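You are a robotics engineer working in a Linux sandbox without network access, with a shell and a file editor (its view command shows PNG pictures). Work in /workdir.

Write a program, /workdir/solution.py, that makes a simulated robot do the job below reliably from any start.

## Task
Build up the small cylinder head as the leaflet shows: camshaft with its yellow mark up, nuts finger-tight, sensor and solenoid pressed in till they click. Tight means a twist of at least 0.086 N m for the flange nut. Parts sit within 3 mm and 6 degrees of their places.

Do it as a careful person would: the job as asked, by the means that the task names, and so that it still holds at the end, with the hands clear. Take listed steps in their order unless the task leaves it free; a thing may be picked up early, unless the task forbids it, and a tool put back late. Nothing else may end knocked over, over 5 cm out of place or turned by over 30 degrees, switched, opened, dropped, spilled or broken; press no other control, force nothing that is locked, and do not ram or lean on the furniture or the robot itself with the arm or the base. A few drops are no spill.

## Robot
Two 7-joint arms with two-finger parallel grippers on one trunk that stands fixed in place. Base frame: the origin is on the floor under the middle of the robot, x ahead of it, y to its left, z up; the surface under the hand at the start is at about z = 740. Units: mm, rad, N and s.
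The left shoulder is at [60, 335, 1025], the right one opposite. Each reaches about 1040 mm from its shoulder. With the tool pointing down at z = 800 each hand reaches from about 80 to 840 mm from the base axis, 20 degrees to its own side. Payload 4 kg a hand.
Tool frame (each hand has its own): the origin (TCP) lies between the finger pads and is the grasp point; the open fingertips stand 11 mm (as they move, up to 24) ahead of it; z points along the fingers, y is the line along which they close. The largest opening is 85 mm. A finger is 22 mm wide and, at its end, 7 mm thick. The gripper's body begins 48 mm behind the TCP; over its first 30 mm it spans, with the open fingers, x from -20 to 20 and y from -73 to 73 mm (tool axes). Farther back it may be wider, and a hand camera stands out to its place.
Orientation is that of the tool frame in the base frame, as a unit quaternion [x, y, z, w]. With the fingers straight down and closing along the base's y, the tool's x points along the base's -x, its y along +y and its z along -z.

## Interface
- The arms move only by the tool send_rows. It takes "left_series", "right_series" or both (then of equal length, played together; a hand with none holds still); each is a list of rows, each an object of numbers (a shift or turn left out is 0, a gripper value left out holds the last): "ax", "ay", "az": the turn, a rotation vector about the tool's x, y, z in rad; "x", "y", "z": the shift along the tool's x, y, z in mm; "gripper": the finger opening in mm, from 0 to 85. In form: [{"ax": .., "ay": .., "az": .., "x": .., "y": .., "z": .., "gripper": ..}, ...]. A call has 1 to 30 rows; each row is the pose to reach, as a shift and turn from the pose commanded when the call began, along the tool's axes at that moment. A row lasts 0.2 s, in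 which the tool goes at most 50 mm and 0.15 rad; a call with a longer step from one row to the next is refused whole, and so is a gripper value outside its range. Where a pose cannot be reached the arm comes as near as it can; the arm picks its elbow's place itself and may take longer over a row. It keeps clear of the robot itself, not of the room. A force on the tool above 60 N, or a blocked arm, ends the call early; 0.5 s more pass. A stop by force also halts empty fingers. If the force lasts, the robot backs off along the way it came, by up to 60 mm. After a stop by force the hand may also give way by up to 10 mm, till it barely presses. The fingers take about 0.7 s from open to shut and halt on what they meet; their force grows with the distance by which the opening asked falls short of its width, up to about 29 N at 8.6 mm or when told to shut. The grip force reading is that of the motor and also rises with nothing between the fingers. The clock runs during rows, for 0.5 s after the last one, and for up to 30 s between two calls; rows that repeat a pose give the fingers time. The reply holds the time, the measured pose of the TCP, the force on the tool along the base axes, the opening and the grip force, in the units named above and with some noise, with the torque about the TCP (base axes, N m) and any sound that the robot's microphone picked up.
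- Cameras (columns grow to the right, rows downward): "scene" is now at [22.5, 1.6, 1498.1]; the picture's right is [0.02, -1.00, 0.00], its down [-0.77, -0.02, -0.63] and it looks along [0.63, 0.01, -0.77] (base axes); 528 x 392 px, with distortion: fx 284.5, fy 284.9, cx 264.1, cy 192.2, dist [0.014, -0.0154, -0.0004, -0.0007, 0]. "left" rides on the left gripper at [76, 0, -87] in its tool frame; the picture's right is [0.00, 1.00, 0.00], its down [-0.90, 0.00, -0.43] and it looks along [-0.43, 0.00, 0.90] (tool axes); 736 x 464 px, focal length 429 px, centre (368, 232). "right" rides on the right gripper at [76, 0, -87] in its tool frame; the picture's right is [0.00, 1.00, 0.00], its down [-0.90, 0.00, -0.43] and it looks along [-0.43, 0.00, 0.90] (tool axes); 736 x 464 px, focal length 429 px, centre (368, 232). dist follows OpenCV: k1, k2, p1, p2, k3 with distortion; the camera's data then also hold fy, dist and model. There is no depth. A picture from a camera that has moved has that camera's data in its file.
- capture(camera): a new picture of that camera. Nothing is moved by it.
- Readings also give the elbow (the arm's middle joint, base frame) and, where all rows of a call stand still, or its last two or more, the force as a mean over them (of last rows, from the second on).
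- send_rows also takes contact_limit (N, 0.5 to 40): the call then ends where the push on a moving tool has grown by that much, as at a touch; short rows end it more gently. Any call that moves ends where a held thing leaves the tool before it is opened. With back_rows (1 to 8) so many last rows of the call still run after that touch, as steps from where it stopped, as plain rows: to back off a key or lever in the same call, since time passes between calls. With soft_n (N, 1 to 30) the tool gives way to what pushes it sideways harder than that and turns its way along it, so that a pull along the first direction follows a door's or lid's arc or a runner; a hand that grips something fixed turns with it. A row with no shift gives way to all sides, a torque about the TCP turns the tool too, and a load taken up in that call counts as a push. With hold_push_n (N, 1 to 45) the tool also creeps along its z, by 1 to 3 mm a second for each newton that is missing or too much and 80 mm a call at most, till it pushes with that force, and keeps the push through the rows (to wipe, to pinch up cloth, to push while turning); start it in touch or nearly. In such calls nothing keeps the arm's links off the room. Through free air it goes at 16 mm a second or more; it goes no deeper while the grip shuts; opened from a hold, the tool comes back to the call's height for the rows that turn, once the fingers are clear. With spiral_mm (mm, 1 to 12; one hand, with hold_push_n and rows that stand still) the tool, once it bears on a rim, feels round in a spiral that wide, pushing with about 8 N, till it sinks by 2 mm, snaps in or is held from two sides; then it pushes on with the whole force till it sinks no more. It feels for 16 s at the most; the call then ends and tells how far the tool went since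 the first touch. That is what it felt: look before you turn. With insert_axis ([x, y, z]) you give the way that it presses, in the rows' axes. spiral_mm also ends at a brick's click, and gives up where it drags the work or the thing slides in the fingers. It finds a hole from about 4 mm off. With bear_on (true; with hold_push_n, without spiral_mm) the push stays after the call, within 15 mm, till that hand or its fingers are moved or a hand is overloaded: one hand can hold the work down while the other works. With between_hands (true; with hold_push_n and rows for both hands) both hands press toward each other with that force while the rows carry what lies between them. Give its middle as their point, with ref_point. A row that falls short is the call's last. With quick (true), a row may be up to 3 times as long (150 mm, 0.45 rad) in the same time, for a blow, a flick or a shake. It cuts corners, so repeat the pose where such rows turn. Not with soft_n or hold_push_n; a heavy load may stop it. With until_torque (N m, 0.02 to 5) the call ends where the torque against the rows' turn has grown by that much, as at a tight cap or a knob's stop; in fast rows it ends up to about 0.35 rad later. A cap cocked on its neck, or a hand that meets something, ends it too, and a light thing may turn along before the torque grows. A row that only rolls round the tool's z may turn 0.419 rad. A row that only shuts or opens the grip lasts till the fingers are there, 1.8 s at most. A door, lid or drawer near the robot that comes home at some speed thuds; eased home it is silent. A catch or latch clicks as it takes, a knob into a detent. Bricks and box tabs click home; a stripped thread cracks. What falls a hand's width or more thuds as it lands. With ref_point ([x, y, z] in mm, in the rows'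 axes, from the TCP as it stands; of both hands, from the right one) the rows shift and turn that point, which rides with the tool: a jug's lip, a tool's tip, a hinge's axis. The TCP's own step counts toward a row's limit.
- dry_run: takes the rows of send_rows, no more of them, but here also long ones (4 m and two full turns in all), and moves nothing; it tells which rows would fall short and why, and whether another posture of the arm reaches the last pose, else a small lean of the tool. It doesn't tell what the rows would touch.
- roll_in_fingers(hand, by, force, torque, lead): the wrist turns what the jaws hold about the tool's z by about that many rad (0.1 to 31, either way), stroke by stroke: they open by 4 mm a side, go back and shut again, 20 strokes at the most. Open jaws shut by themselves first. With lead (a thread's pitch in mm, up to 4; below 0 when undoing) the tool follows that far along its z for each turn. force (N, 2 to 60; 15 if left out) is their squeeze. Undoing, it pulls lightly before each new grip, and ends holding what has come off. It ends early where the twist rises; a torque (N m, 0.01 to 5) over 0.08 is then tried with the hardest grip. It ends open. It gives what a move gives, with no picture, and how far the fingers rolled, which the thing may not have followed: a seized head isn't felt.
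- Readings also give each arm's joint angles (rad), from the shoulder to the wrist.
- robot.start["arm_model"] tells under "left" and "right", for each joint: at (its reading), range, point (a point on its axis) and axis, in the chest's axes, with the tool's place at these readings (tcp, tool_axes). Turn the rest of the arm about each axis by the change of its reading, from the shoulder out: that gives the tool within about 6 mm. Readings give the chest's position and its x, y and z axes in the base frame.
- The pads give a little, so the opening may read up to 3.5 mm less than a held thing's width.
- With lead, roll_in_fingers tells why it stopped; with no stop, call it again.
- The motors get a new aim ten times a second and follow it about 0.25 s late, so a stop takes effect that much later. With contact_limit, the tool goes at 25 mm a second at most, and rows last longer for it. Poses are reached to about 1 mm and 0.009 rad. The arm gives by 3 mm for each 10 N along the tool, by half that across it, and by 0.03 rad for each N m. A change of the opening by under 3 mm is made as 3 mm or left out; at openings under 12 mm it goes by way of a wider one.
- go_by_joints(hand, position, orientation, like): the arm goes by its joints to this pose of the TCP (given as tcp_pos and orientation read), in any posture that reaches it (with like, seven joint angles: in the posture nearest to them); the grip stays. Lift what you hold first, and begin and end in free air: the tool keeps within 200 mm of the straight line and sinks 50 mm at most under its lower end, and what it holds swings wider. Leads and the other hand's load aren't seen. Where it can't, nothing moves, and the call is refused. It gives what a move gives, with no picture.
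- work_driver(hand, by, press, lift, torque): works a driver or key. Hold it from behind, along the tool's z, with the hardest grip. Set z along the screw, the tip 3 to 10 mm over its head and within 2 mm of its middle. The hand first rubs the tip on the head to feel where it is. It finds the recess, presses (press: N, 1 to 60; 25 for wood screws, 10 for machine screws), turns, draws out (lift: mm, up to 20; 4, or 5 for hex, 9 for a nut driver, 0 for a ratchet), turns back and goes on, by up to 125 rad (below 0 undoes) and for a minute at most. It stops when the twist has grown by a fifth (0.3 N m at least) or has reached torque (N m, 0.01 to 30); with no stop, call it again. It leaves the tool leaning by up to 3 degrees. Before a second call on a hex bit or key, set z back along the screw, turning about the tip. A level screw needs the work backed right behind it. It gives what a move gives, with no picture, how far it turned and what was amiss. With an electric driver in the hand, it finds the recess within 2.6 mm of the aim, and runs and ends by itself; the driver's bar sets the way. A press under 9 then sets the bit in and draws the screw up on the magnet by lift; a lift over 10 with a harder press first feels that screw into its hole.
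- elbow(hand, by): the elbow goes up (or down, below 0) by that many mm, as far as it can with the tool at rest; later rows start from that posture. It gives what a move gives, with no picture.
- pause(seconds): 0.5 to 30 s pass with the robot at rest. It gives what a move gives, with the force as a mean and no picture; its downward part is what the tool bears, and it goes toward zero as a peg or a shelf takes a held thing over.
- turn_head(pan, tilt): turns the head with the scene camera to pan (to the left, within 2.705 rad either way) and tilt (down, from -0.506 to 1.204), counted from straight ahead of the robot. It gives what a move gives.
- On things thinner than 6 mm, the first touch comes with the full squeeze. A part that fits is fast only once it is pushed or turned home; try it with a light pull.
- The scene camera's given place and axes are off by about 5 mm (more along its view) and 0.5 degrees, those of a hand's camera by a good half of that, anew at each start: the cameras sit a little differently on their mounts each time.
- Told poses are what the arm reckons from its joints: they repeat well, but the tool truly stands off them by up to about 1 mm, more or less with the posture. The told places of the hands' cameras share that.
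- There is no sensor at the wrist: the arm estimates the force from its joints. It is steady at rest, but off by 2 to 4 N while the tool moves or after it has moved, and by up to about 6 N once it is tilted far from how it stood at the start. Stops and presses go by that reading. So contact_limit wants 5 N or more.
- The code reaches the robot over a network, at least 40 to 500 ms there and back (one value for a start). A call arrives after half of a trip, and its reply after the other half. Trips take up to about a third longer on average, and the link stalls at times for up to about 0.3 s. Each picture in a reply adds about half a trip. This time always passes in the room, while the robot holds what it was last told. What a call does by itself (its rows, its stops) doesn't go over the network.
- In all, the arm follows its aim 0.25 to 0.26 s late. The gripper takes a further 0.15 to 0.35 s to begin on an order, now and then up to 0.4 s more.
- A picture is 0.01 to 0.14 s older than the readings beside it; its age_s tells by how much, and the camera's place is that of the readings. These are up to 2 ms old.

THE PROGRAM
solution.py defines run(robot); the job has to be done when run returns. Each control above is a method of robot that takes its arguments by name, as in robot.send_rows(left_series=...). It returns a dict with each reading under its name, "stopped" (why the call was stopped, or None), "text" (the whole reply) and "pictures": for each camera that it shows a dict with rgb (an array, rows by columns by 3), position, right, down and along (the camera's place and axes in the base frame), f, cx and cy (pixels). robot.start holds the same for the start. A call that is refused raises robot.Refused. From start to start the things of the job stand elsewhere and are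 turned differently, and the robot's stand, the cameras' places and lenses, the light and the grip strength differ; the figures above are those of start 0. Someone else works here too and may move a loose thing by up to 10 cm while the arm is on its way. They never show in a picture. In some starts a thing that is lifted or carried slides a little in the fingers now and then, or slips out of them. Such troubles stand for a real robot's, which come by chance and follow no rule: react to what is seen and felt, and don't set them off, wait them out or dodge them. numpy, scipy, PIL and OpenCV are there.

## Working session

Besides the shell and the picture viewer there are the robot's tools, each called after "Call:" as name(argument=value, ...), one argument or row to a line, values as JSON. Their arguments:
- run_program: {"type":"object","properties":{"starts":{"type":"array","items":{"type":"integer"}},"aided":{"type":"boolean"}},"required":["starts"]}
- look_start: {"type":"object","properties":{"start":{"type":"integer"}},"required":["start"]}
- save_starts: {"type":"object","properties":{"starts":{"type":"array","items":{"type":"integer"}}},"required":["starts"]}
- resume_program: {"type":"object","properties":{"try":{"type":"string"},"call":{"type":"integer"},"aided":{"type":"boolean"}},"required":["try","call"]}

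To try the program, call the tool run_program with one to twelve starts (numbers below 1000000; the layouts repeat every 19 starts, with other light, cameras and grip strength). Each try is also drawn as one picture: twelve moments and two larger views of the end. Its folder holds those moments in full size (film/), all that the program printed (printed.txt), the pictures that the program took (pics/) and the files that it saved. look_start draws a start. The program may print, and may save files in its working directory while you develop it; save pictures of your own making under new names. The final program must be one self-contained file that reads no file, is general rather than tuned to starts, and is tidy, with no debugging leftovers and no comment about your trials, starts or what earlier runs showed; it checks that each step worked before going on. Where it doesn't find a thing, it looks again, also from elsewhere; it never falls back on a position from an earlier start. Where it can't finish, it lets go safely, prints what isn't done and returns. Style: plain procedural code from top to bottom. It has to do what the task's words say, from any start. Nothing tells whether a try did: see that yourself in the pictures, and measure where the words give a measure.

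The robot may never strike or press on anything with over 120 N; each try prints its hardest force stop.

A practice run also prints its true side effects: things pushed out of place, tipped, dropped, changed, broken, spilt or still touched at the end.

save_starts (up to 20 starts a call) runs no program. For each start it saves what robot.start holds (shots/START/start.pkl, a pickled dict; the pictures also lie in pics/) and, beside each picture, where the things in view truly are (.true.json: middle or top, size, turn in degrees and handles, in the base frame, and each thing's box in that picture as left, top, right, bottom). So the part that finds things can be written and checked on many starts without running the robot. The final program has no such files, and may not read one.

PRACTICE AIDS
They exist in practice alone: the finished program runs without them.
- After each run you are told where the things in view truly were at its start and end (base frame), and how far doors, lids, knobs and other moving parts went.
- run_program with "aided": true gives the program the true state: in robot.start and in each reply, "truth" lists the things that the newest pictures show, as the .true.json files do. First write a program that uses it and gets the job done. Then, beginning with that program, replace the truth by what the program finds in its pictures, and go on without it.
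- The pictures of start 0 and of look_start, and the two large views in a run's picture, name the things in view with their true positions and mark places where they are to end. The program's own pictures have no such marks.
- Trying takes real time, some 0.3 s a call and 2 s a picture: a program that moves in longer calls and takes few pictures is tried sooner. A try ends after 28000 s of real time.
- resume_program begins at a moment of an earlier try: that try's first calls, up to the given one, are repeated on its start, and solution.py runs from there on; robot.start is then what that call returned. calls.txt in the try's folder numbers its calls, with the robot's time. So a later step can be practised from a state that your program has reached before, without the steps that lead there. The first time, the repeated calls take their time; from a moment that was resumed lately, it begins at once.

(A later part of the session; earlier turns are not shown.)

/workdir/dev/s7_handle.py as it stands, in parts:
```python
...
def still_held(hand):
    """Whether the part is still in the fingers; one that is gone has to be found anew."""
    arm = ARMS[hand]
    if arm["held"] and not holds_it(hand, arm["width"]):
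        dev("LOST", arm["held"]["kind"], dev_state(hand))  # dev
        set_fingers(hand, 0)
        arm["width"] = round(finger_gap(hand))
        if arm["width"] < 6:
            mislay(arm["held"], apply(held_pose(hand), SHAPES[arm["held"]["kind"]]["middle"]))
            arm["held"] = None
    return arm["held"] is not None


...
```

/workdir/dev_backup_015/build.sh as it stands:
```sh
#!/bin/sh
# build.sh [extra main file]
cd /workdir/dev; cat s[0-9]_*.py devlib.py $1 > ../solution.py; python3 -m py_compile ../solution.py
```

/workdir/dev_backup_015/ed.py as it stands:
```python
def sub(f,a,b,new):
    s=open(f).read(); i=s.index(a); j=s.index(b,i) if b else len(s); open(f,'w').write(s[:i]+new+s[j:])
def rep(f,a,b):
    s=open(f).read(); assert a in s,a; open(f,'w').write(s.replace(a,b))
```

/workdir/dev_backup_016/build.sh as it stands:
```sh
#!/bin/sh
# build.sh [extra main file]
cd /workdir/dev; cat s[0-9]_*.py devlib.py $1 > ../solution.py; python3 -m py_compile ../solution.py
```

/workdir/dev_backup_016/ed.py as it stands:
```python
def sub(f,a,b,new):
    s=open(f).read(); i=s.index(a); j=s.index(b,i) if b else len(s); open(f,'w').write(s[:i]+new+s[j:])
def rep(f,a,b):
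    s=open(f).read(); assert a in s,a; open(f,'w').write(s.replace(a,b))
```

Call:
run_program(
  starts=[300,301,302,303,304,305,306,307,308,309,310,311],
)

```text
start 300: the program ran to its end; ended at 1929 s after 679 calls; force stops 0; side effects: none; picture: runs/018_start300/film.png
truly, at the start (base frame, mm): small cylinder head middle [474.0, 125.0, 804.0], turned 85.0 degrees; bucket tappet middle [330.0, -106.0, 752.0], turned -52.0 degrees; bucket tappet middle [367.0, 144.0, 752.0], turned -94.0 degrees; bucket tappet middle [349.0, -306.0, 752.0], turned 124.0 degrees; bucket tappet middle [460.0, -171.0, 752.0], turned 84.0 degrees; short camshaft middle [409.0, 417.0, 785.0], turned -106.0 degrees; camshaft bearing cap middle [284.0, 337.0, 750.0], turned 25.0 degrees; camshaft bearing cap middle [662.0, 344.0, 750.0], turned -176.0 degrees; flange nut middle [471.0, -261.0, 746.0], turned 72.0 degrees; flange nut middle [443.0, -113.0, 746.0], turned 21.0 degrees; flange nut middle [584.0, -313.0, 746.0], turned -154.0 degrees; flange nut middle [581.0, -157.0, 746.0], turned -127.0 degrees; cam sensor middle [389.0, -34.0, 752.0], turned 103.0 degrees; oil solenoid middle [584.0, -37.0, 752.0], turned 12.0 degrees; sensor stand middle [520.0, -174.0, 755.0], turned -91.0 degrees; camshaft rest middle [405.0, 403.0, 763.0], turned -106.0 degrees
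truly, at the end (base frame, mm): small cylinder head middle [474.0, 125.0, 804.0], turned 85.0 degrees; bucket tappet middle [458.0, 97.0, 810.0], turned 3.0 degrees; bucket tappet middle [453.0, 46.0, 810.0], turned -24.0 degrees; bucket tappet middle [463.0, 155.0, 810.0], turned -177.0 degrees; short camshaft middle [459.0, 111.0, 839.0], turned 85.0 degrees; camshaft bearing cap middle [465.0, 180.0, 849.0], turned 85.0 degrees; camshaft bearing cap middle [456.0, 72.0, 849.0], turned 85.0 degrees; flange nut middle [441.0, 183.0, 865.0], turned 58.0 degrees; flange nut middle [489.0, 179.0, 865.0], turned 13.0 degrees; flange nut middle [432.0, 74.0, 865.0], turned -167.0 degrees; flange nut middle [480.0, 69.0, 865.0], turned -137.0 degrees; cam sensor middle [525.0, 209.0, 829.0], turned 52.0 degrees; oil solenoid middle [517.0, 116.0, 835.0], turned 59.0 degrees; camshaft rest middle [403.0, 403.0, 763.0], turned -106.0 degrees
The cylinder head is built up.

start 301: the program ran to its end; ended at 2218 s after 679 calls; force stops 0; side effects: none; picture: runs/018_start301/film.png
truly, at the start (base frame, mm): small cylinder head middle [533.0, -32.0, 804.0], turned -78.0 degrees; bucket tappet middle [419.0, -12.0, 752.0], turned -177.0 degrees; bucket tappet middle [727.0, -297.0, 752.0], turned -84.0 degrees; bucket tappet middle [541.0, -315.0, 752.0], turned 43.0 degrees; bucket tappet middle [446.0, -362.0, 752.0], turned -140.0 degrees; short camshaft middle [449.0, 294.0, 785.0], turned -90.0 degrees; camshaft bearing cap middle [676.0, 354.0, 750.0], turned 136.0 degrees; camshaft bearing cap middle [595.0, 159.0, 750.0], turned -142.0 degrees; flange nut middle [714.0, -206.0, 746.0], turned 97.0 degrees; flange nut middle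 [435.0, -317.0, 746.0], turned -144.0 degrees; flange nut middle [664.0, -100.0, 746.0], turned -9.0 degrees; flange nut middle [695.0, -422.0, 746.0], turned 97.0 degrees; cam sensor middle [530.0, -224.0, 752.0], turned -10.0 degrees; oil solenoid middle [481.0, -234.0, 752.0], turned 111.0 degrees; camshaft rest middle [449.0, 279.0, 763.0], turned -90.0 degrees; sensor stand middle [648.0, -284.0, 755.0], turned -83.0 degrees
truly, at the end (base frame, mm): small cylinder head middle [533.0, -32.0, 804.0], turned -78.0 degrees; bucket tappet middle [530.0, 51.0, 810.0], turned -105.0 degrees; bucket tappet middle [541.0, 0.0, 810.0], turned 71.0 degrees; bucket tappet middle [553.0, -57.0, 810.0], turned -168.0 degrees; short camshaft middle [544.0, -14.0, 839.0], turned -78.0 degrees; camshaft bearing cap middle [536.0, 25.0, 849.0], turned 102.0 degrees; camshaft bearing cap middle [559.0, -83.0, 849.0], turned 102.0 degrees; flange nut middle [535.0, -87.0, 865.0], turned 91.0 degrees; flange nut middle [512.0, 20.0, 865.0], turned -164.0 degrees; flange nut middle [559.0, 30.0, 865.0], turned -15.0 degrees; flange nut middle [582.0, -77.0, 865.0], turned 76.0 degrees; cam sensor middle [510.0, -127.0, 829.0], turned -111.0 degrees; oil solenoid middle [490.0, -36.0, 835.0], turned 153.0 degrees; camshaft rest middle [448.0, 279.0, 763.0], turned -90.0 degrees
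The cylinder head is built up.

start 302: the program ran to its end; ended at 2721 s after 889 calls; force stops 0; side effects: none; picture: runs/018_start302/film.png
truly, at the start (base frame, mm): small cylinder head middle [545.0, 65.0, 804.0], turned -92.0 degrees; bucket tappet middle [649.0, 0.0, 752.0], turned 74.0 degrees; bucket tappet middle [392.0, 130.0, 752.0], turned -75.0 degrees; bucket tappet middle [358.0, -251.0, 752.0], turned -141.0 degrees; bucket tappet middle [566.0, -436.0, 752.0], turned -23.0 degrees; short camshaft middle [619.0, 376.0, 785.0], turned -93.0 degrees; camshaft bearing cap middle [498.0, 248.0, 750.0], turned 7.0 degrees; camshaft bearing cap middle [548.0, 449.0, 750.0], turned -173.0 degrees; flange nut middle [431.0, 19.0, 746.0], turned -84.0 degrees; flange nut middle [504.0, -97.0, 746.0], turned 130.0 degrees; flange nut middle [637.0, -46.0, 746.0], turned 111.0 degrees; flange nut middle [358.0, -202.0, 746.0], turned -49.0 degrees; cam sensor middle [598.0, -188.0, 758.0], turned -92.0 degrees; oil solenoid middle [483.0, -261.0, 752.0], turned -78.0 degrees; sensor stand middle [611.0, -185.0, 755.0], turned -98.0 degrees; camshaft rest middle [619.0, 361.0, 763.0], turned -93.0 degrees
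truly, at the end (base frame, mm): small cylinder head middle [546.0, 65.0, 804.0], turned -92.0 degrees; bucket tappet middle [561.0, 94.0, 810.0], turned -18.0 degrees; bucket tappet middle [563.0, 145.0, 810.0], turned -91.0 degrees; bucket tappet middle [559.0, 36.0, 810.0], turned -20.0 degrees; bucket tappet middle [557.0, -16.0, 810.0], turned 23.0 degrees; short camshaft middle [560.0, 79.0, 839.0], turned -92.0 degrees; camshaft bearing cap middle [558.0, 10.0, 849.0], turned 88.0 degrees; camshaft bearing cap middle [562.0, 119.0, 849.0], turned 88.0 degrees; flange nut middle [586.0, 119.0, 865.0], turned -60.0 degrees; flange nut middle [538.0, 120.0, 865.0], turned 120.0 degrees; flange nut middle [534.0, 10.0, 865.0], turned 74.0 degrees; flange nut middle [582.0, 9.0, 865.0], turned -58.0 degrees; cam sensor middle [500.0, -21.0, 829.0], turned -153.0 degrees; oil solenoid middle [503.0, 72.0, 835.0], turned 174.0 degrees; camshaft rest middle [618.0, 361.0, 763.0], turned -93.0 degrees
The cylinder head is built up.

start 303: the program ran to its end; ended at 2235 s after 712 calls; force stops 0; side effects: none; picture: runs/018_start303/film.png
truly, at the start (base frame, mm): small cylinder head middle [566.0, 85.0, 804.0], turned 77.0 degrees; bucket tappet middle [563.0, -155.0, 752.0], turned -150.0 degrees; bucket tappet middle [503.0, -178.0, 752.0], turned 71.0 degrees; bucket tappet middle [505.0, -377.0, 752.0], turned 129.0 degrees; bucket tappet middle [673.0, -324.0, 752.0], turned -147.0 degrees; short camshaft middle [614.0, 381.0, 785.0], turned -82.0 degrees; camshaft bearing cap middle [489.0, 327.0, 750.0], turned -94.0 degrees; camshaft bearing cap middle [501.0, 465.0, 750.0], turned 34.0 degrees; flange nut middle [619.0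, -96.0, 746.0], turned 32.0 degrees; flange nut middle [636.0, -132.0, 746.0], turned -69.0 degrees; flange nut middle [525.0, -88.0, 746.0], turned 124.0 degrees; flange nut middle [836.0, -284.0, 746.0], turned -51.0 degrees; cam sensor middle [709.0, 161.0, 752.0], turned -74.0 degrees; oil solenoid middle [527.0, -290.0, 752.0], turned -6.0 degrees; camshaft rest middle [616.0, 366.0, 763.0], turned -82.0 degrees; sensor stand middle [711.0, -198.0, 755.0], turned -82.0 degrees
truly, at the end (base frame, mm): small cylinder head middle [566.0, 85.0, 804.0], turned 77.0 degrees; bucket tappet middle [559.0, 116.0, 810.0], turned 42.0 degrees; bucket tappet middle [546.0, 60.0, 810.0], turned -139.0 degrees; bucket tappet middle [534.0, 9.0, 810.0], turned -175.0 degrees; short camshaft middle [549.0, 73.0, 839.0], turned 77.0 degrees; camshaft bearing cap middle [564.0, 142.0, 849.0], turned -103.0 degrees; camshaft bearing cap middle [539.0, 34.0, 849.0], turned 77.0 degrees; flange nut middle [516.0, 40.0, 865.0], turned 20.0 degrees; flange nut middle [563.0, 29.0, 865.0], turned -85.0 degrees; flange nut middle [588.0, 136.0, 865.0], turned 49.0 degrees; flange nut middle [541.0, 147.0, 865.0], turned -10.0 degrees; cam sensor middle [628.0, 161.0, 829.0], turned 64.0 degrees; oil solenoid middle [606.0, 70.0, 835.0], turned -138.0 degrees; camshaft rest middle [615.0, 366.0, 763.0], turned -82.0 degrees
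The cylinder head is built up.

start 304: the program ran to its end; ended at 1883 s after 644 calls; force stops 0; side effects: none; picture: runs/018_start304/film.png
truly, at the start (base frame, mm): small cylinder head middle [582.0, 38.0, 804.0], turned 1.0 degrees; bucket tappet middle [604.0, -207.0, 752.0], turned -79.0 degrees; bucket tappet middle [508.0, -107.0, 752.0], turned -90.0 degrees; bucket tappet middle [559.0, -481.0, 752.0], turned -10.0 degrees; bucket tappet middle [449.0, -309.0, 752.0], turned -23.0 degrees; short camshaft middle [730.0, 272.0, 785.0], turned -99.0 degrees; camshaft bearing cap middle [609.0, 449.0, 750.0], turned 16.0 degrees; camshaft bearing cap middle [598.0, 325.0, 750.0], turned 151.0 degrees; flange nut middle [744.0, -150.0, 746.0], turned -52.0 degrees; flange nut middle [524.0, -268.0, 746.0], turned -171.0 degrees; flange nut middle [559.0, -178.0, 746.0], turned -172.0 degrees; flange nut middle [436.0, -177.0, 746.0], turned 21.0 degrees; cam sensor middle [813.0, -236.0, 752.0], turned 34.0 degrees; oil solenoid middle [572.0, -103.0, 752.0], turned -152.0 degrees; camshaft rest middle [728.0, 257.0, 763.0], turned -99.0 degrees; sensor stand middle [660.0, -241.0, 755.0], turned -99.0 degrees
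truly, at the end (base frame, mm): small cylinder head middle [583.0, 38.0, 804.0], turned 1.0 degrees; bucket tappet middle [501.0, 50.0, 810.0], turned -169.0 degrees; bucket tappet middle [611.0, 52.0, 810.0], turned 36.0 degrees; short camshaft middle [568.0, 51.0, 839.0], turned 1.0 degrees; camshaft bearing cap middle [637.0, 52.0, 849.0], turned 1.0 degrees; camshaft bearing cap middle [527.0, 51.0, 849.0], turned -179.0 degrees; flange nut middle [528.0, 27.0, 865.0], turned -176.0 degrees; flange nut middle [527.0, 75.0, 865.0], turned 4.0 degrees; cam sensor middle [671.0, -4.0, 829.0], turned -150.0 degrees; oil solenoid middle [578.0, -5.0, 835.0], turned -92.0 degrees
The cylinder head is built up.

start 305: the program ran to its end; ended at 2035 s after 642 calls; force stops 0; side effects: none; picture: runs/018_start305/film.png
truly, at the start (base frame, mm): small cylinder head middle [508.0, 156.0, 804.0], turned 158.0 degrees; bucket tappet middle [594.0, -18.0, 752.0], turned -108.0 degrees; bucket tappet middle [756.0, -287.0, 752.0], turned -49.0 degrees; bucket tappet middle [523.0, -101.0, 752.0], turned 60.0 degrees; bucket tappet middle [507.0, -45.0, 752.0], turned -15.0 degrees; short camshaft middle [543.0, 437.0, 785.0], turned -81.0 degrees; camshaft bearing cap middle [462.0, 347.0, 750.0], turned 149.0 degrees; camshaft bearing cap middle [332.0, 381.0, 750.0], turned -24.0 degrees; flange nut middle [703.0, 159.0, 746.0], turned -119.0 degrees; flange nut middle [477.0, -350.0, 746.0], turned 168.0 degrees; flange nut middle [827.0, -141.0, 746.0], turned -46.0 degrees; flange nut middle [632.0, -306.0, 746.0], turned -56.0 degrees; cam sensor middle [756.0, -20.0, 752.0], turned -92.0 degrees; oil solenoid middle [411.0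, -51.0, 752.0], turned 123.0 degrees; camshaft rest middle [545.0, 422.0, 763.0], turned -81.0 degrees; sensor stand middle [682.0, -109.0, 755.0], turned -76.0 degrees
truly, at the end (base frame, mm): small cylinder head middle [508.0, 156.0, 804.0], turned 158.0 degrees; bucket tappet middle [428.0, 173.0, 810.0], turned 34.0 degrees; bucket tappet middle [476.0, 154.0, 810.0], turned 22.0 degrees; bucket tappet middle [530.0, 132.0, 810.0], turned 68.0 degrees; short camshaft middle [517.0, 137.0, 839.0], turned 158.0 degrees; camshaft bearing cap middle [555.0, 122.0, 849.0], turned 158.0 degrees; camshaft bearing cap middle [451.0, 164.0, 849.0], turned -22.0 degrees; flange nut middle [563.0, 144.0, 865.0], turned -124.0 degrees; flange nut middle [443.0, 141.0, 865.0], turned 161.0 degrees; flange nut middle [461.0, 186.0, 865.0], turned -19.0 degrees; flange nut middle [545.0, 100.0, 865.0], turned -66.0 degrees; cam sensor middle [443.0, 229.0, 829.0], turned 170.0 degrees; oil solenoid middle [529.0, 194.0, 835.0], turned 66.0 degrees; camshaft rest middle [545.0, 422.0, 763.0], turned -81.0 degrees
The cylinder head is built up.

start 306: the program ran to its end; ended at 2038 s after 679 calls; force stops 0; side effects: none; picture: runs/018_start306/film.png
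truly, at the start (base frame, mm): small cylinder head middle [488.0, -51.0, 804.0], turned -1.0 degrees; bucket tappet middle [425.0, 173.0, 752.0], turned -100.0 degrees; bucket tappet middle [466.0, -364.0, 752.0], turned 19.0 degrees; bucket tappet middle [693.0, -231.0, 752.0], turned -156.0 degrees; bucket tappet middle [401.0, -399.0, 752.0], turned 25.0 degrees; short camshaft middle [562.0, 348.0, 785.0], turned -103.0 degrees; camshaft bearing cap middle [348.0, 342.0, 750.0], turned 19.0 degrees; camshaft bearing cap middle [479.0, 107.0, 750.0], turned -54.0 degrees; flange nut middle [547.0, -487.0, 746.0], turned 31.0 degrees; flange nut middle [534.0, -317.0, 746.0], turned -147.0 degrees; flange nut middle [737.0, -313.0, 746.0], turned 5.0 degrees; flange nut middle [566.0, -229.0, 746.0], turned -143.0 degrees; cam sensor middle [683.0, -150.0, 752.0], turned 59.0 degrees; oil solenoid middle [483.0, -251.0, 752.0], turned 141.0 degrees; camshaft rest middle [559.0, 333.0, 763.0], turned -103.0 degrees; sensor stand middle [621.0, -248.0, 755.0], turned -85.0 degrees
truly, at the end (base frame, mm): small cylinder head middle [488.0, -51.0, 804.0], turned -1.0 degrees; bucket tappet middle [460.0, -37.0, 810.0], turned -71.0 degrees; bucket tappet middle [408.0, -37.0, 810.0], turned 173.0 degrees; bucket tappet middle [518.0, -37.0, 810.0], turned 70.0 degrees; short camshaft middle [473.0, -37.0, 839.0], turned -1.0 degrees; camshaft bearing cap middle [544.0, -38.0, 849.0], turned -1.0 degrees; camshaft bearing cap middle [433.0, -37.0, 849.0], turned 0.0 degrees; flange nut middle [543.0, -62.0, 865.0], turned 18.0 degrees; flange nut middle [434.0, -13.0, 865.0], turned -162.0 degrees; flange nut middle [544.0, -14.0, 865.0], turned 123.0 degrees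; flange nut middle [433.0, -61.0, 865.0], turned -147.0 degrees; cam sensor middle [576.0, -95.0, 829.0], turned -48.0 degrees; oil solenoid middle [483.0, -94.0, 835.0], turned -35.0 degrees; camshaft rest middle [559.0, 333.0, 763.0], turned -102.0 degrees
The cylinder head is built up.

start 307: the program ran to its end; ended at 1813 s after 602 calls; force stops 0; side effects: none; picture: runs/018_start307/film.png
truly, at the start (base frame, mm): small cylinder head middle [511.0, 130.0, 804.0], turned -93.0 degrees; bucket tappet middle [334.0, -19.0, 752.0], turned -114.0 degrees; bucket tappet middle [302.0, -75.0, 752.0], turned -149.0 degrees; bucket tappet middle [368.0, -171.0, 752.0], turned 88.0 degrees; bucket tappet middle [390.0, 92.0, 752.0], turned 103.0 degrees; short camshaft middle [528.0, 388.0, 785.0], turned -61.0 degrees; camshaft bearing cap middle [308.0, 285.0, 750.0], turned 138.0 degrees; camshaft bearing cap middle [411.0, 179.0, 750.0], turned 1.0 degrees; flange nut middle [508.0, -56.0, 746.0], turned 105.0 degrees; flange nut middle [618.0, 36.0, 746.0], turned 128.0 degrees; flange nut middle [598.0, -77.0, 746.0], turned -4.0 degrees; flange nut middle [462.0, -120.0, 746.0], turned 104.0 degrees; cam sensor middle [559.0, -293.0, 752.0], turned 52.0 degrees; oil solenoid middle [385.0, -76.0, 752.0], turned 79.0 degrees; camshaft rest middle [535.0, 375.0, 763.0], turned -61.0 degrees; sensor stand middle [540.0, -148.0, 755.0], turned -90.0 degrees
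truly, at the end (base frame, mm): small cylinder head middle [512.0, 131.0, 804.0], turned -93.0 degrees; bucket tappet middle [527.0, 159.0, 810.0], turned -176.0 degrees; bucket tappet middle [522.0, 49.0, 810.0], turned -48.0 degrees; bucket tappet middle [525.0, 101.0, 810.0], turned 132.0 degrees; bucket tappet middle [530.0, 211.0, 810.0], turned 42.0 degrees; short camshaft middle [527.0, 145.0, 839.0], turned -93.0 degrees; camshaft bearing cap middle [523.0, 75.0, 849.0], turned 87.0 degrees; camshaft bearing cap middle [528.0, 185.0, 849.0], turned 87.0 degrees; flange nut middle [505.0, 186.0, 865.0], turned 91.0 degrees; flange nut middle [553.0, 184.0, 865.0], turned 120.0 degrees; flange nut middle [547.0, 74.0, 865.0], turned -14.0 degrees; flange nut middle [499.0, 76.0, 865.0], turned 90.0 degrees; cam sensor middle [465.0, 45.0, 829.0], turned -179.0 degrees; oil solenoid middle [469.0, 138.0, 835.0], turned -100.0 degrees; camshaft rest middle [534.0, 375.0, 763.0], turned -61.0 degrees
The cylinder head is built up.

start 308: the program ran to its end; ended at 1919 s after 619 calls; force stops 0; side effects: none; picture: runs/018_start308/film.png
truly, at the start (base frame, mm): small cylinder head middle [524.0, 81.0, 804.0], turned -94.0 degrees; bucket tappet middle [381.0, 203.0, 752.0], turned 59.0 degrees; bucket tappet middle [288.0, -319.0, 752.0], turned -157.0 degrees; bucket tappet middle [539.0, -112.0, 752.0], turned -13.0 degrees; bucket tappet middle [363.0, -133.0, 752.0], turned 59.0 degrees; short camshaft middle [532.0, 337.0, 785.0], turned -96.0 degrees; camshaft bearing cap middle [451.0, 273.0, 750.0], turned -12.0 degrees; camshaft bearing cap middle [372.0, 69.0, 750.0], turned -127.0 degrees; flange nut middle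 [414.0, -450.0, 746.0], turned -48.0 degrees; flange nut middle [516.0, -302.0, 746.0], turned -143.0 degrees; flange nut middle [601.0, -99.0, 746.0], turned -165.0 degrees; cam sensor middle [637.0, -297.0, 752.0], turned -141.0 degrees; oil solenoid middle [442.0, -203.0, 752.0], turned -122.0 degrees; sensor stand middle [532.0, -215.0, 755.0], turned -99.0 degrees; camshaft rest middle [530.0, 322.0, 763.0], turned -96.0 degrees; leaflet middle [816.0, 1.0, 849.0], turned -103.0 degrees
truly, at the end (base frame, mm): small cylinder head middle [525.0, 81.0, 804.0], turned -94.0 degrees; bucket tappet middle [541.0, 108.0, 810.0], turned 124.0 degrees; bucket tappet middle [533.0, -1.0, 810.0], turned 73.0 degrees; bucket tappet middle [536.0, 51.0, 810.0], turned 130.0 degrees; short camshaft middle [540.0, 94.0, 839.0], turned -94.0 degrees; camshaft bearing cap middle [542.0, 134.0, 849.0], turned -94.0 degrees; camshaft bearing cap middle [535.0, 24.0, 849.0], turned -94.0 degrees; flange nut middle [567.0, 133.0, 865.0], turned -152.0 degrees; flange nut middle [519.0, 136.0, 865.0], turned -166.0 degrees; cam sensor middle [475.0, -4.0, 829.0], turned -154.0 degrees; oil solenoid middle [482.0, 89.0, 835.0], turned -174.0 degrees; camshaft rest middle [528.0, 323.0, 763.0], turned -96.0 degrees
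The cylinder head is built up.

start 309: the program ran to its end; ended at 1839 s after 622 calls; force stops 0; side effects: none; picture: runs/018_start309/film.png
truly, at the start (base frame, mm): small cylinder head middle [542.0, 146.0, 804.0], turned -110.0 degrees; bucket tappet middle [458.0, -189.0, 752.0], turned 170.0 degrees; bucket tappet middle [359.0, -17.0, 752.0], turned 79.0 degrees; bucket tappet middle [298.0, -297.0, 752.0], turned 124.0 degrees; bucket tappet middle [418.0, -57.0, 752.0], turned 132.0 degrees; short camshaft middle [578.0, 416.0, 785.0], turned -88.0 degrees; camshaft bearing cap middle [347.0, 177.0, 750.0], turned 131.0 degrees; camshaft bearing cap middle [384.0, 413.0, 750.0], turned 129.0 degrees; flange nut middle [562.0, -84.0, 746.0], turned -107.0 degrees; flange nut middle [406.0, 183.0, 746.0], turned -162.0 degrees; flange nut middle [390.0, -304.0, 746.0], turned -121.0 degrees; flange nut middle [423.0, -5.0, 746.0], turned -97.0 degrees; cam sensor middle [395.0, -139.0, 752.0], turned 58.0 degrees; oil solenoid middle [326.0, -215.0, 752.0], turned 65.0 degrees; sensor stand middle [530.0, -168.0, 755.0], turned -94.0 degrees; camshaft rest middle [579.0, 401.0, 763.0], turned -88.0 degrees
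truly, at the end (base frame, mm): small cylinder head middle [542.0, 146.0, 804.0], turned -110.0 degrees; bucket tappet middle [566.0, 168.0, 810.0], turned -156.0 degrees; short camshaft middle [561.0, 156.0, 839.0], turned -110.0 degrees; camshaft bearing cap middle [575.0, 193.0, 849.0], turned 69.0 degrees; camshaft bearing cap middle [537.0, 90.0, 849.0], turned 70.0 degrees; flange nut middle [552.0, 201.0, 865.0], turned 179.0 degrees; flange nut middle [559.0, 81.0, 865.0], turned -137.0 degrees; flange nut middle [597.0, 184.0, 865.0], turned -106.0 degrees; cam sensor middle [471.0, 79.0, 829.0], turned -146.0 degrees; oil solenoid middle [504.0, 166.0, 835.0], turned -160.0 degrees; camshaft rest middle [578.0, 401.0, 763.0], turned -88.0 degrees
The cylinder head is built up.

start 310: the program ran to its end; ended at 2181 s after 680 calls; force stops 0; side effects: none; picture: runs/018_start310/film.png
truly, at the start (base frame, mm): small cylinder head middle [495.0, 105.0, 804.0], turned 96.0 degrees; bucket tappet middle [376.0, 202.0, 752.0], turned 92.0 degrees; bucket tappet middle [444.0, -269.0, 752.0], turned 164.0 degrees; bucket tappet middle [469.0, -436.0, 752.0], turned -163.0 degrees; bucket tappet middle [469.0, -199.0, 752.0], turned -51.0 degrees; short camshaft middle [511.0, 417.0, 785.0], turned -82.0 degrees; camshaft bearing cap middle [391.0, 290.0, 750.0], turned 123.0 degrees; camshaft bearing cap middle [369.0, 454.0, 750.0], turned -61.0 degrees; flange nut middle [586.0, 218.0, 746.0], turned 69.0 degrees; flange nut middle [390.0, -296.0, 746.0], turned 72.0 degrees; flange nut middle [369.0, 6.0, 746.0], turned -172.0 degrees; flange nut middle [446.0, -129.0, 746.0], turned 55.0 degrees; cam sensor middle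 [359.0, 120.0, 752.0], turned 15.0 degrees; oil solenoid middle [696.0, -302.0, 752.0], turned -62.0 degrees; sensor stand middle [601.0, -214.0, 755.0], turned -117.0 degrees; camshaft rest middle [513.0, 402.0, 763.0], turned -82.0 degrees
truly, at the end (base frame, mm): small cylinder head middle [495.0, 105.0, 804.0], turned 96.0 degrees; bucket tappet middle [490.0, 23.0, 810.0], turned 176.0 degrees; bucket tappet middle [472.0, 184.0, 810.0], turned -163.0 degrees; bucket tappet middle [478.0, 133.0, 810.0], turned -96.0 degrees; bucket tappet middle [485.0, 75.0, 810.0], turned 0.0 degrees; short camshaft middle [483.0, 88.0, 839.0], turned 96.0 degrees; camshaft bearing cap middle [475.0, 158.0, 849.0], turned -83.0 degrees; camshaft bearing cap middle [488.0, 49.0, 849.0], turned -83.0 degrees; flange nut middle [451.0, 156.0, 865.0], turned 55.0 degrees; flange nut middle [464.0, 46.0, 865.0], turned 55.0 degrees; flange nut middle [512.0, 52.0, 865.0], turned 175.0 degrees; flange nut middle [499.0, 161.0, 865.0], turned 39.0 degrees; cam sensor middle [528.0, 198.0, 829.0], turned 63.0 degrees; oil solenoid middle [539.0, 105.0, 835.0], turned 79.0 degrees; camshaft rest middle [512.0, 402.0, 763.0], turned -82.0 degrees
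The cylinder head is built up.

start 311: the program ran to its end; ended at 2063 s after 637 calls; force stops 0; side effects: none; picture: runs/018_start311/film.png
truly, at the start (base frame, mm): small cylinder head middle [569.0, 74.0, 804.0], turned -117.0 degrees; bucket tappet middle [498.0, -135.0, 752.0], turned 104.0 degrees; bucket tappet middle [439.0, 109.0, 752.0], turned 11.0 degrees; bucket tappet middle [685.0, -286.0, 752.0], turned -149.0 degrees; bucket tappet middle [425.0, -149.0, 752.0], turned -88.0 degrees; short camshaft middle [757.0, 350.0, 785.0], turned -91.0 degrees; camshaft bearing cap middle [520.0, 360.0, 750.0], turned 165.0 degrees; camshaft bearing cap middle [616.0, 346.0, 750.0], turned 148.0 degrees; flange nut middle [362.0, -78.0, 746.0], turned 57.0 degrees; flange nut middle [421.0, -236.0, 746.0], turned -103.0 degrees; flange nut middle [529.0, -353.0, 746.0], turned 15.0 degrees; flange nut middle [689.0, -110.0, 746.0], turned -106.0 degrees; cam sensor middle [472.0, -320.0, 752.0], turned -167.0 degrees; oil solenoid middle [715.0, 24.0, 752.0], turned -11.0 degrees; sensor stand middle [600.0, -194.0, 755.0], turned -103.0 degrees
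truly, at the end (base frame, mm): small cylinder head middle [569.0, 74.0, 804.0], turned -117.0 degrees; bucket tappet middle [595.0, 94.0, 810.0], turned 17.0 degrees; bucket tappet middle [619.0, 140.0, 810.0], turned 73.0 degrees; bucket tappet middle [568.0, 42.0, 810.0], turned -146.0 degrees; bucket tappet middle [545.0, -4.0, 810.0], turned -51.0 degrees; short camshaft middle [589.0, 81.0, 839.0], turned -117.0 degrees; camshaft bearing cap middle [607.0, 117.0, 849.0], turned -118.0 degrees; camshaft bearing cap middle [557.0, 19.0, 849.0], turned 63.0 degrees; flange nut middle [578.0, 8.0, 865.0], turned 52.0 degrees; flange nut middle [535.0, 30.0, 865.0], turned -113.0 degrees; flange nut middle [585.0, 128.0, 865.0], turned 6.0 degrees; flange nut middle [628.0, 106.0, 865.0], turned -114.0 degrees; cam sensor middle [491.0, 15.0, 829.0], turned -166.0 degrees; oil solenoid middle [533.0, 98.0, 835.0], turned 150.0 degrees
The cylinder head is built up.
```

```bash
cd /workdir; python3 -c "
from PIL import Image
print(Image.open('runs/018_start304/film.png').size)"; ls runs/018_start304 runs/018_start304/film; ls runs/018_start304/pics | tail -4
```

```text
(1280, 1000)
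runs/018_start304:
calls.txt
film
film.png
pics
printed.txt
solution.py

runs/018_start304/film:
00_0s.png
01_43s.png
02_102s.png
03_152s.png
04_214s.png
05_351s.png
06_487s.png
07_842s.png
08_1068s.png
09_1323s.png
10_1669s.png
11_1883s.png
698_right.json
698_right.png
702_right.json
702_right.png
```

View /workdir/runs/018_start304/film.png

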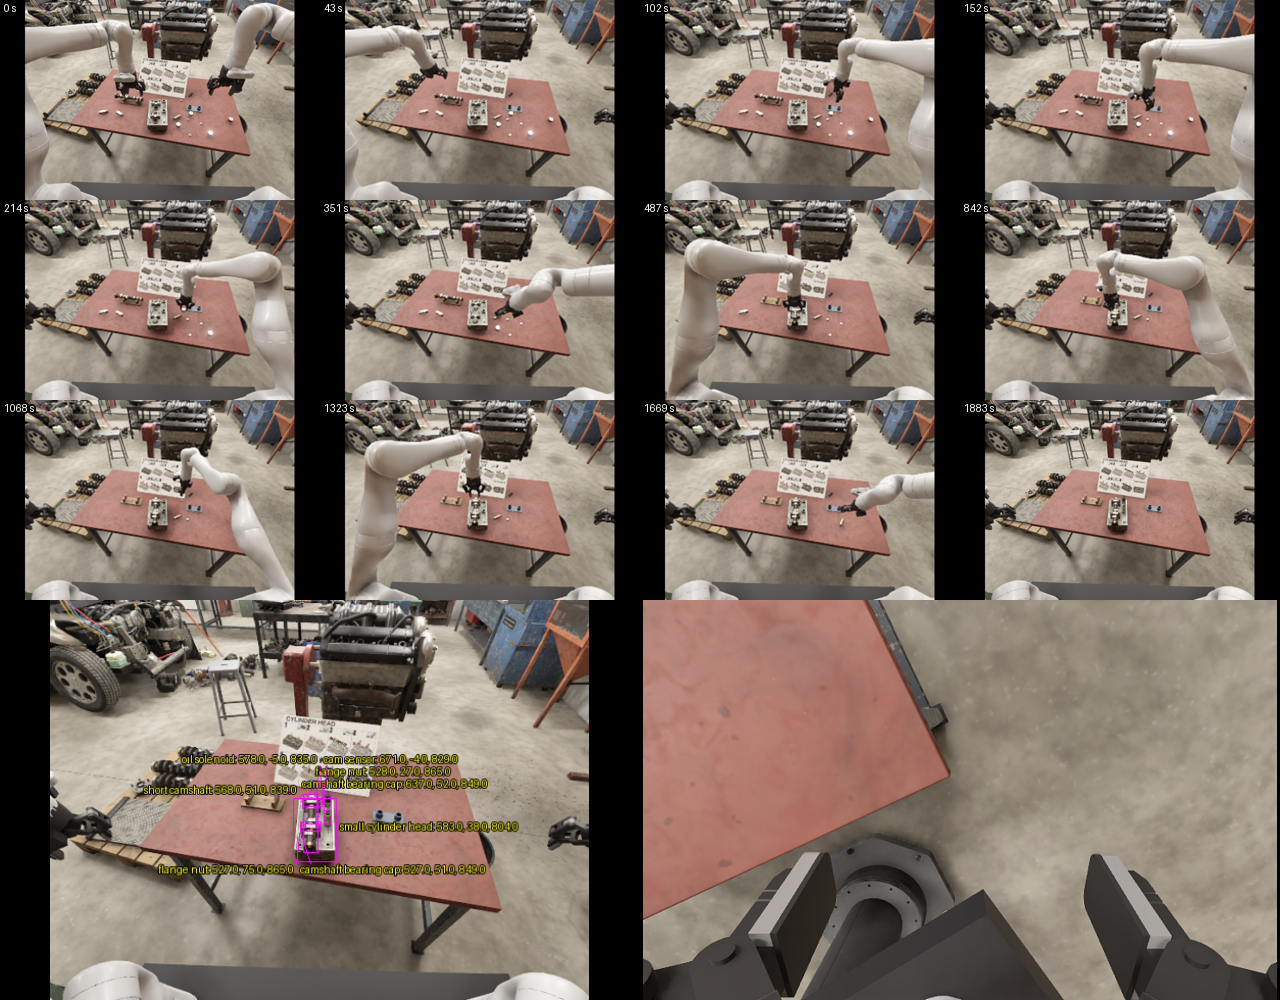

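```bash
cd /workdir; cat > dev/sheet.py <<'E'
import sys,glob
from PIL import Image,ImageDraw
R=sorted(glob.glob('/workdir/runs/%s_*'%sys.argv[1])); k=int(sys.argv[2]) if len(sys.argv)>2 else 1
W=Image.new('RGB',(3*552,348*((len(R)+2)//3)))
for i,r in enumerate(R):
    F=sorted(glob.glob(r+'/pics/*.png'),key=lambda f:int(f.split('/')[-1].split('_')[0]))
    m=Image.open(F[-k]).convert('RGB').resize((552,348),Image.LANCZOS); ImageDraw.Draw(m).text((4,4),r.split('start')[1],fill='yellow'); W.paste(m,(552*(i%3),348*(i//3)))
W.save('/tmp/a.png')
E
python3 dev/sheet.py 018; cut -d' ' -f4- runs/018_start302/calls.txt | sort | uniq -c
```

```text
    153 capture
     20 dry_run
    123 go_by_joints
     12 roll_in_fingers
    581 send_rows
```

View /tmp/a.png

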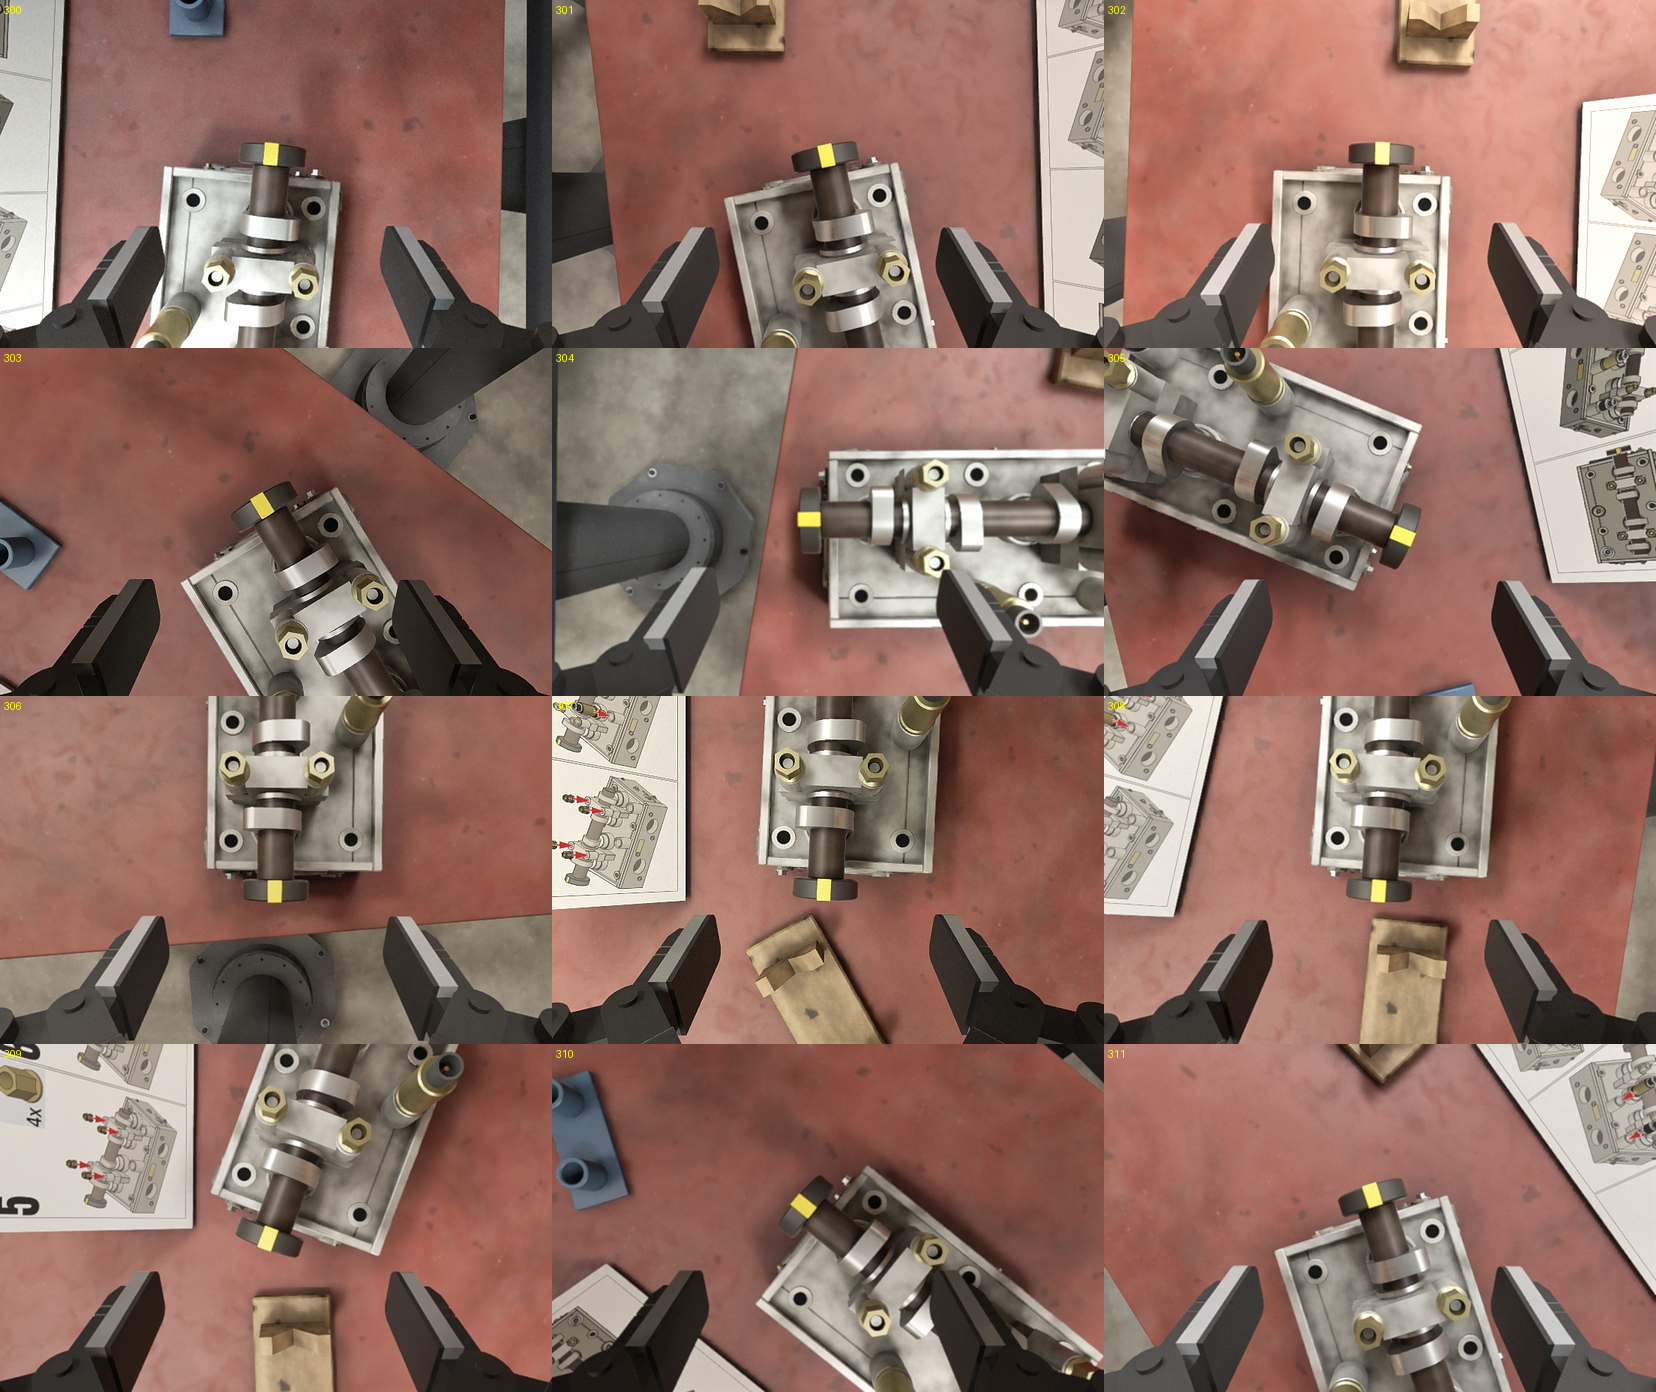

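```bash
cd /workdir/dev; python3 - <<'E'
from ed import *
rep('s7_handle.py','''        if arm["width"] < 6:
''','''        if arm["width"] < 6:
            print("A %s has slipped out of the fingers." % arm["held"]["kind"])
''')
E
./build.sh; rm -rf ../dev_backup_018; cp -r . ../dev_backup_018
```

```text
(no output)
```

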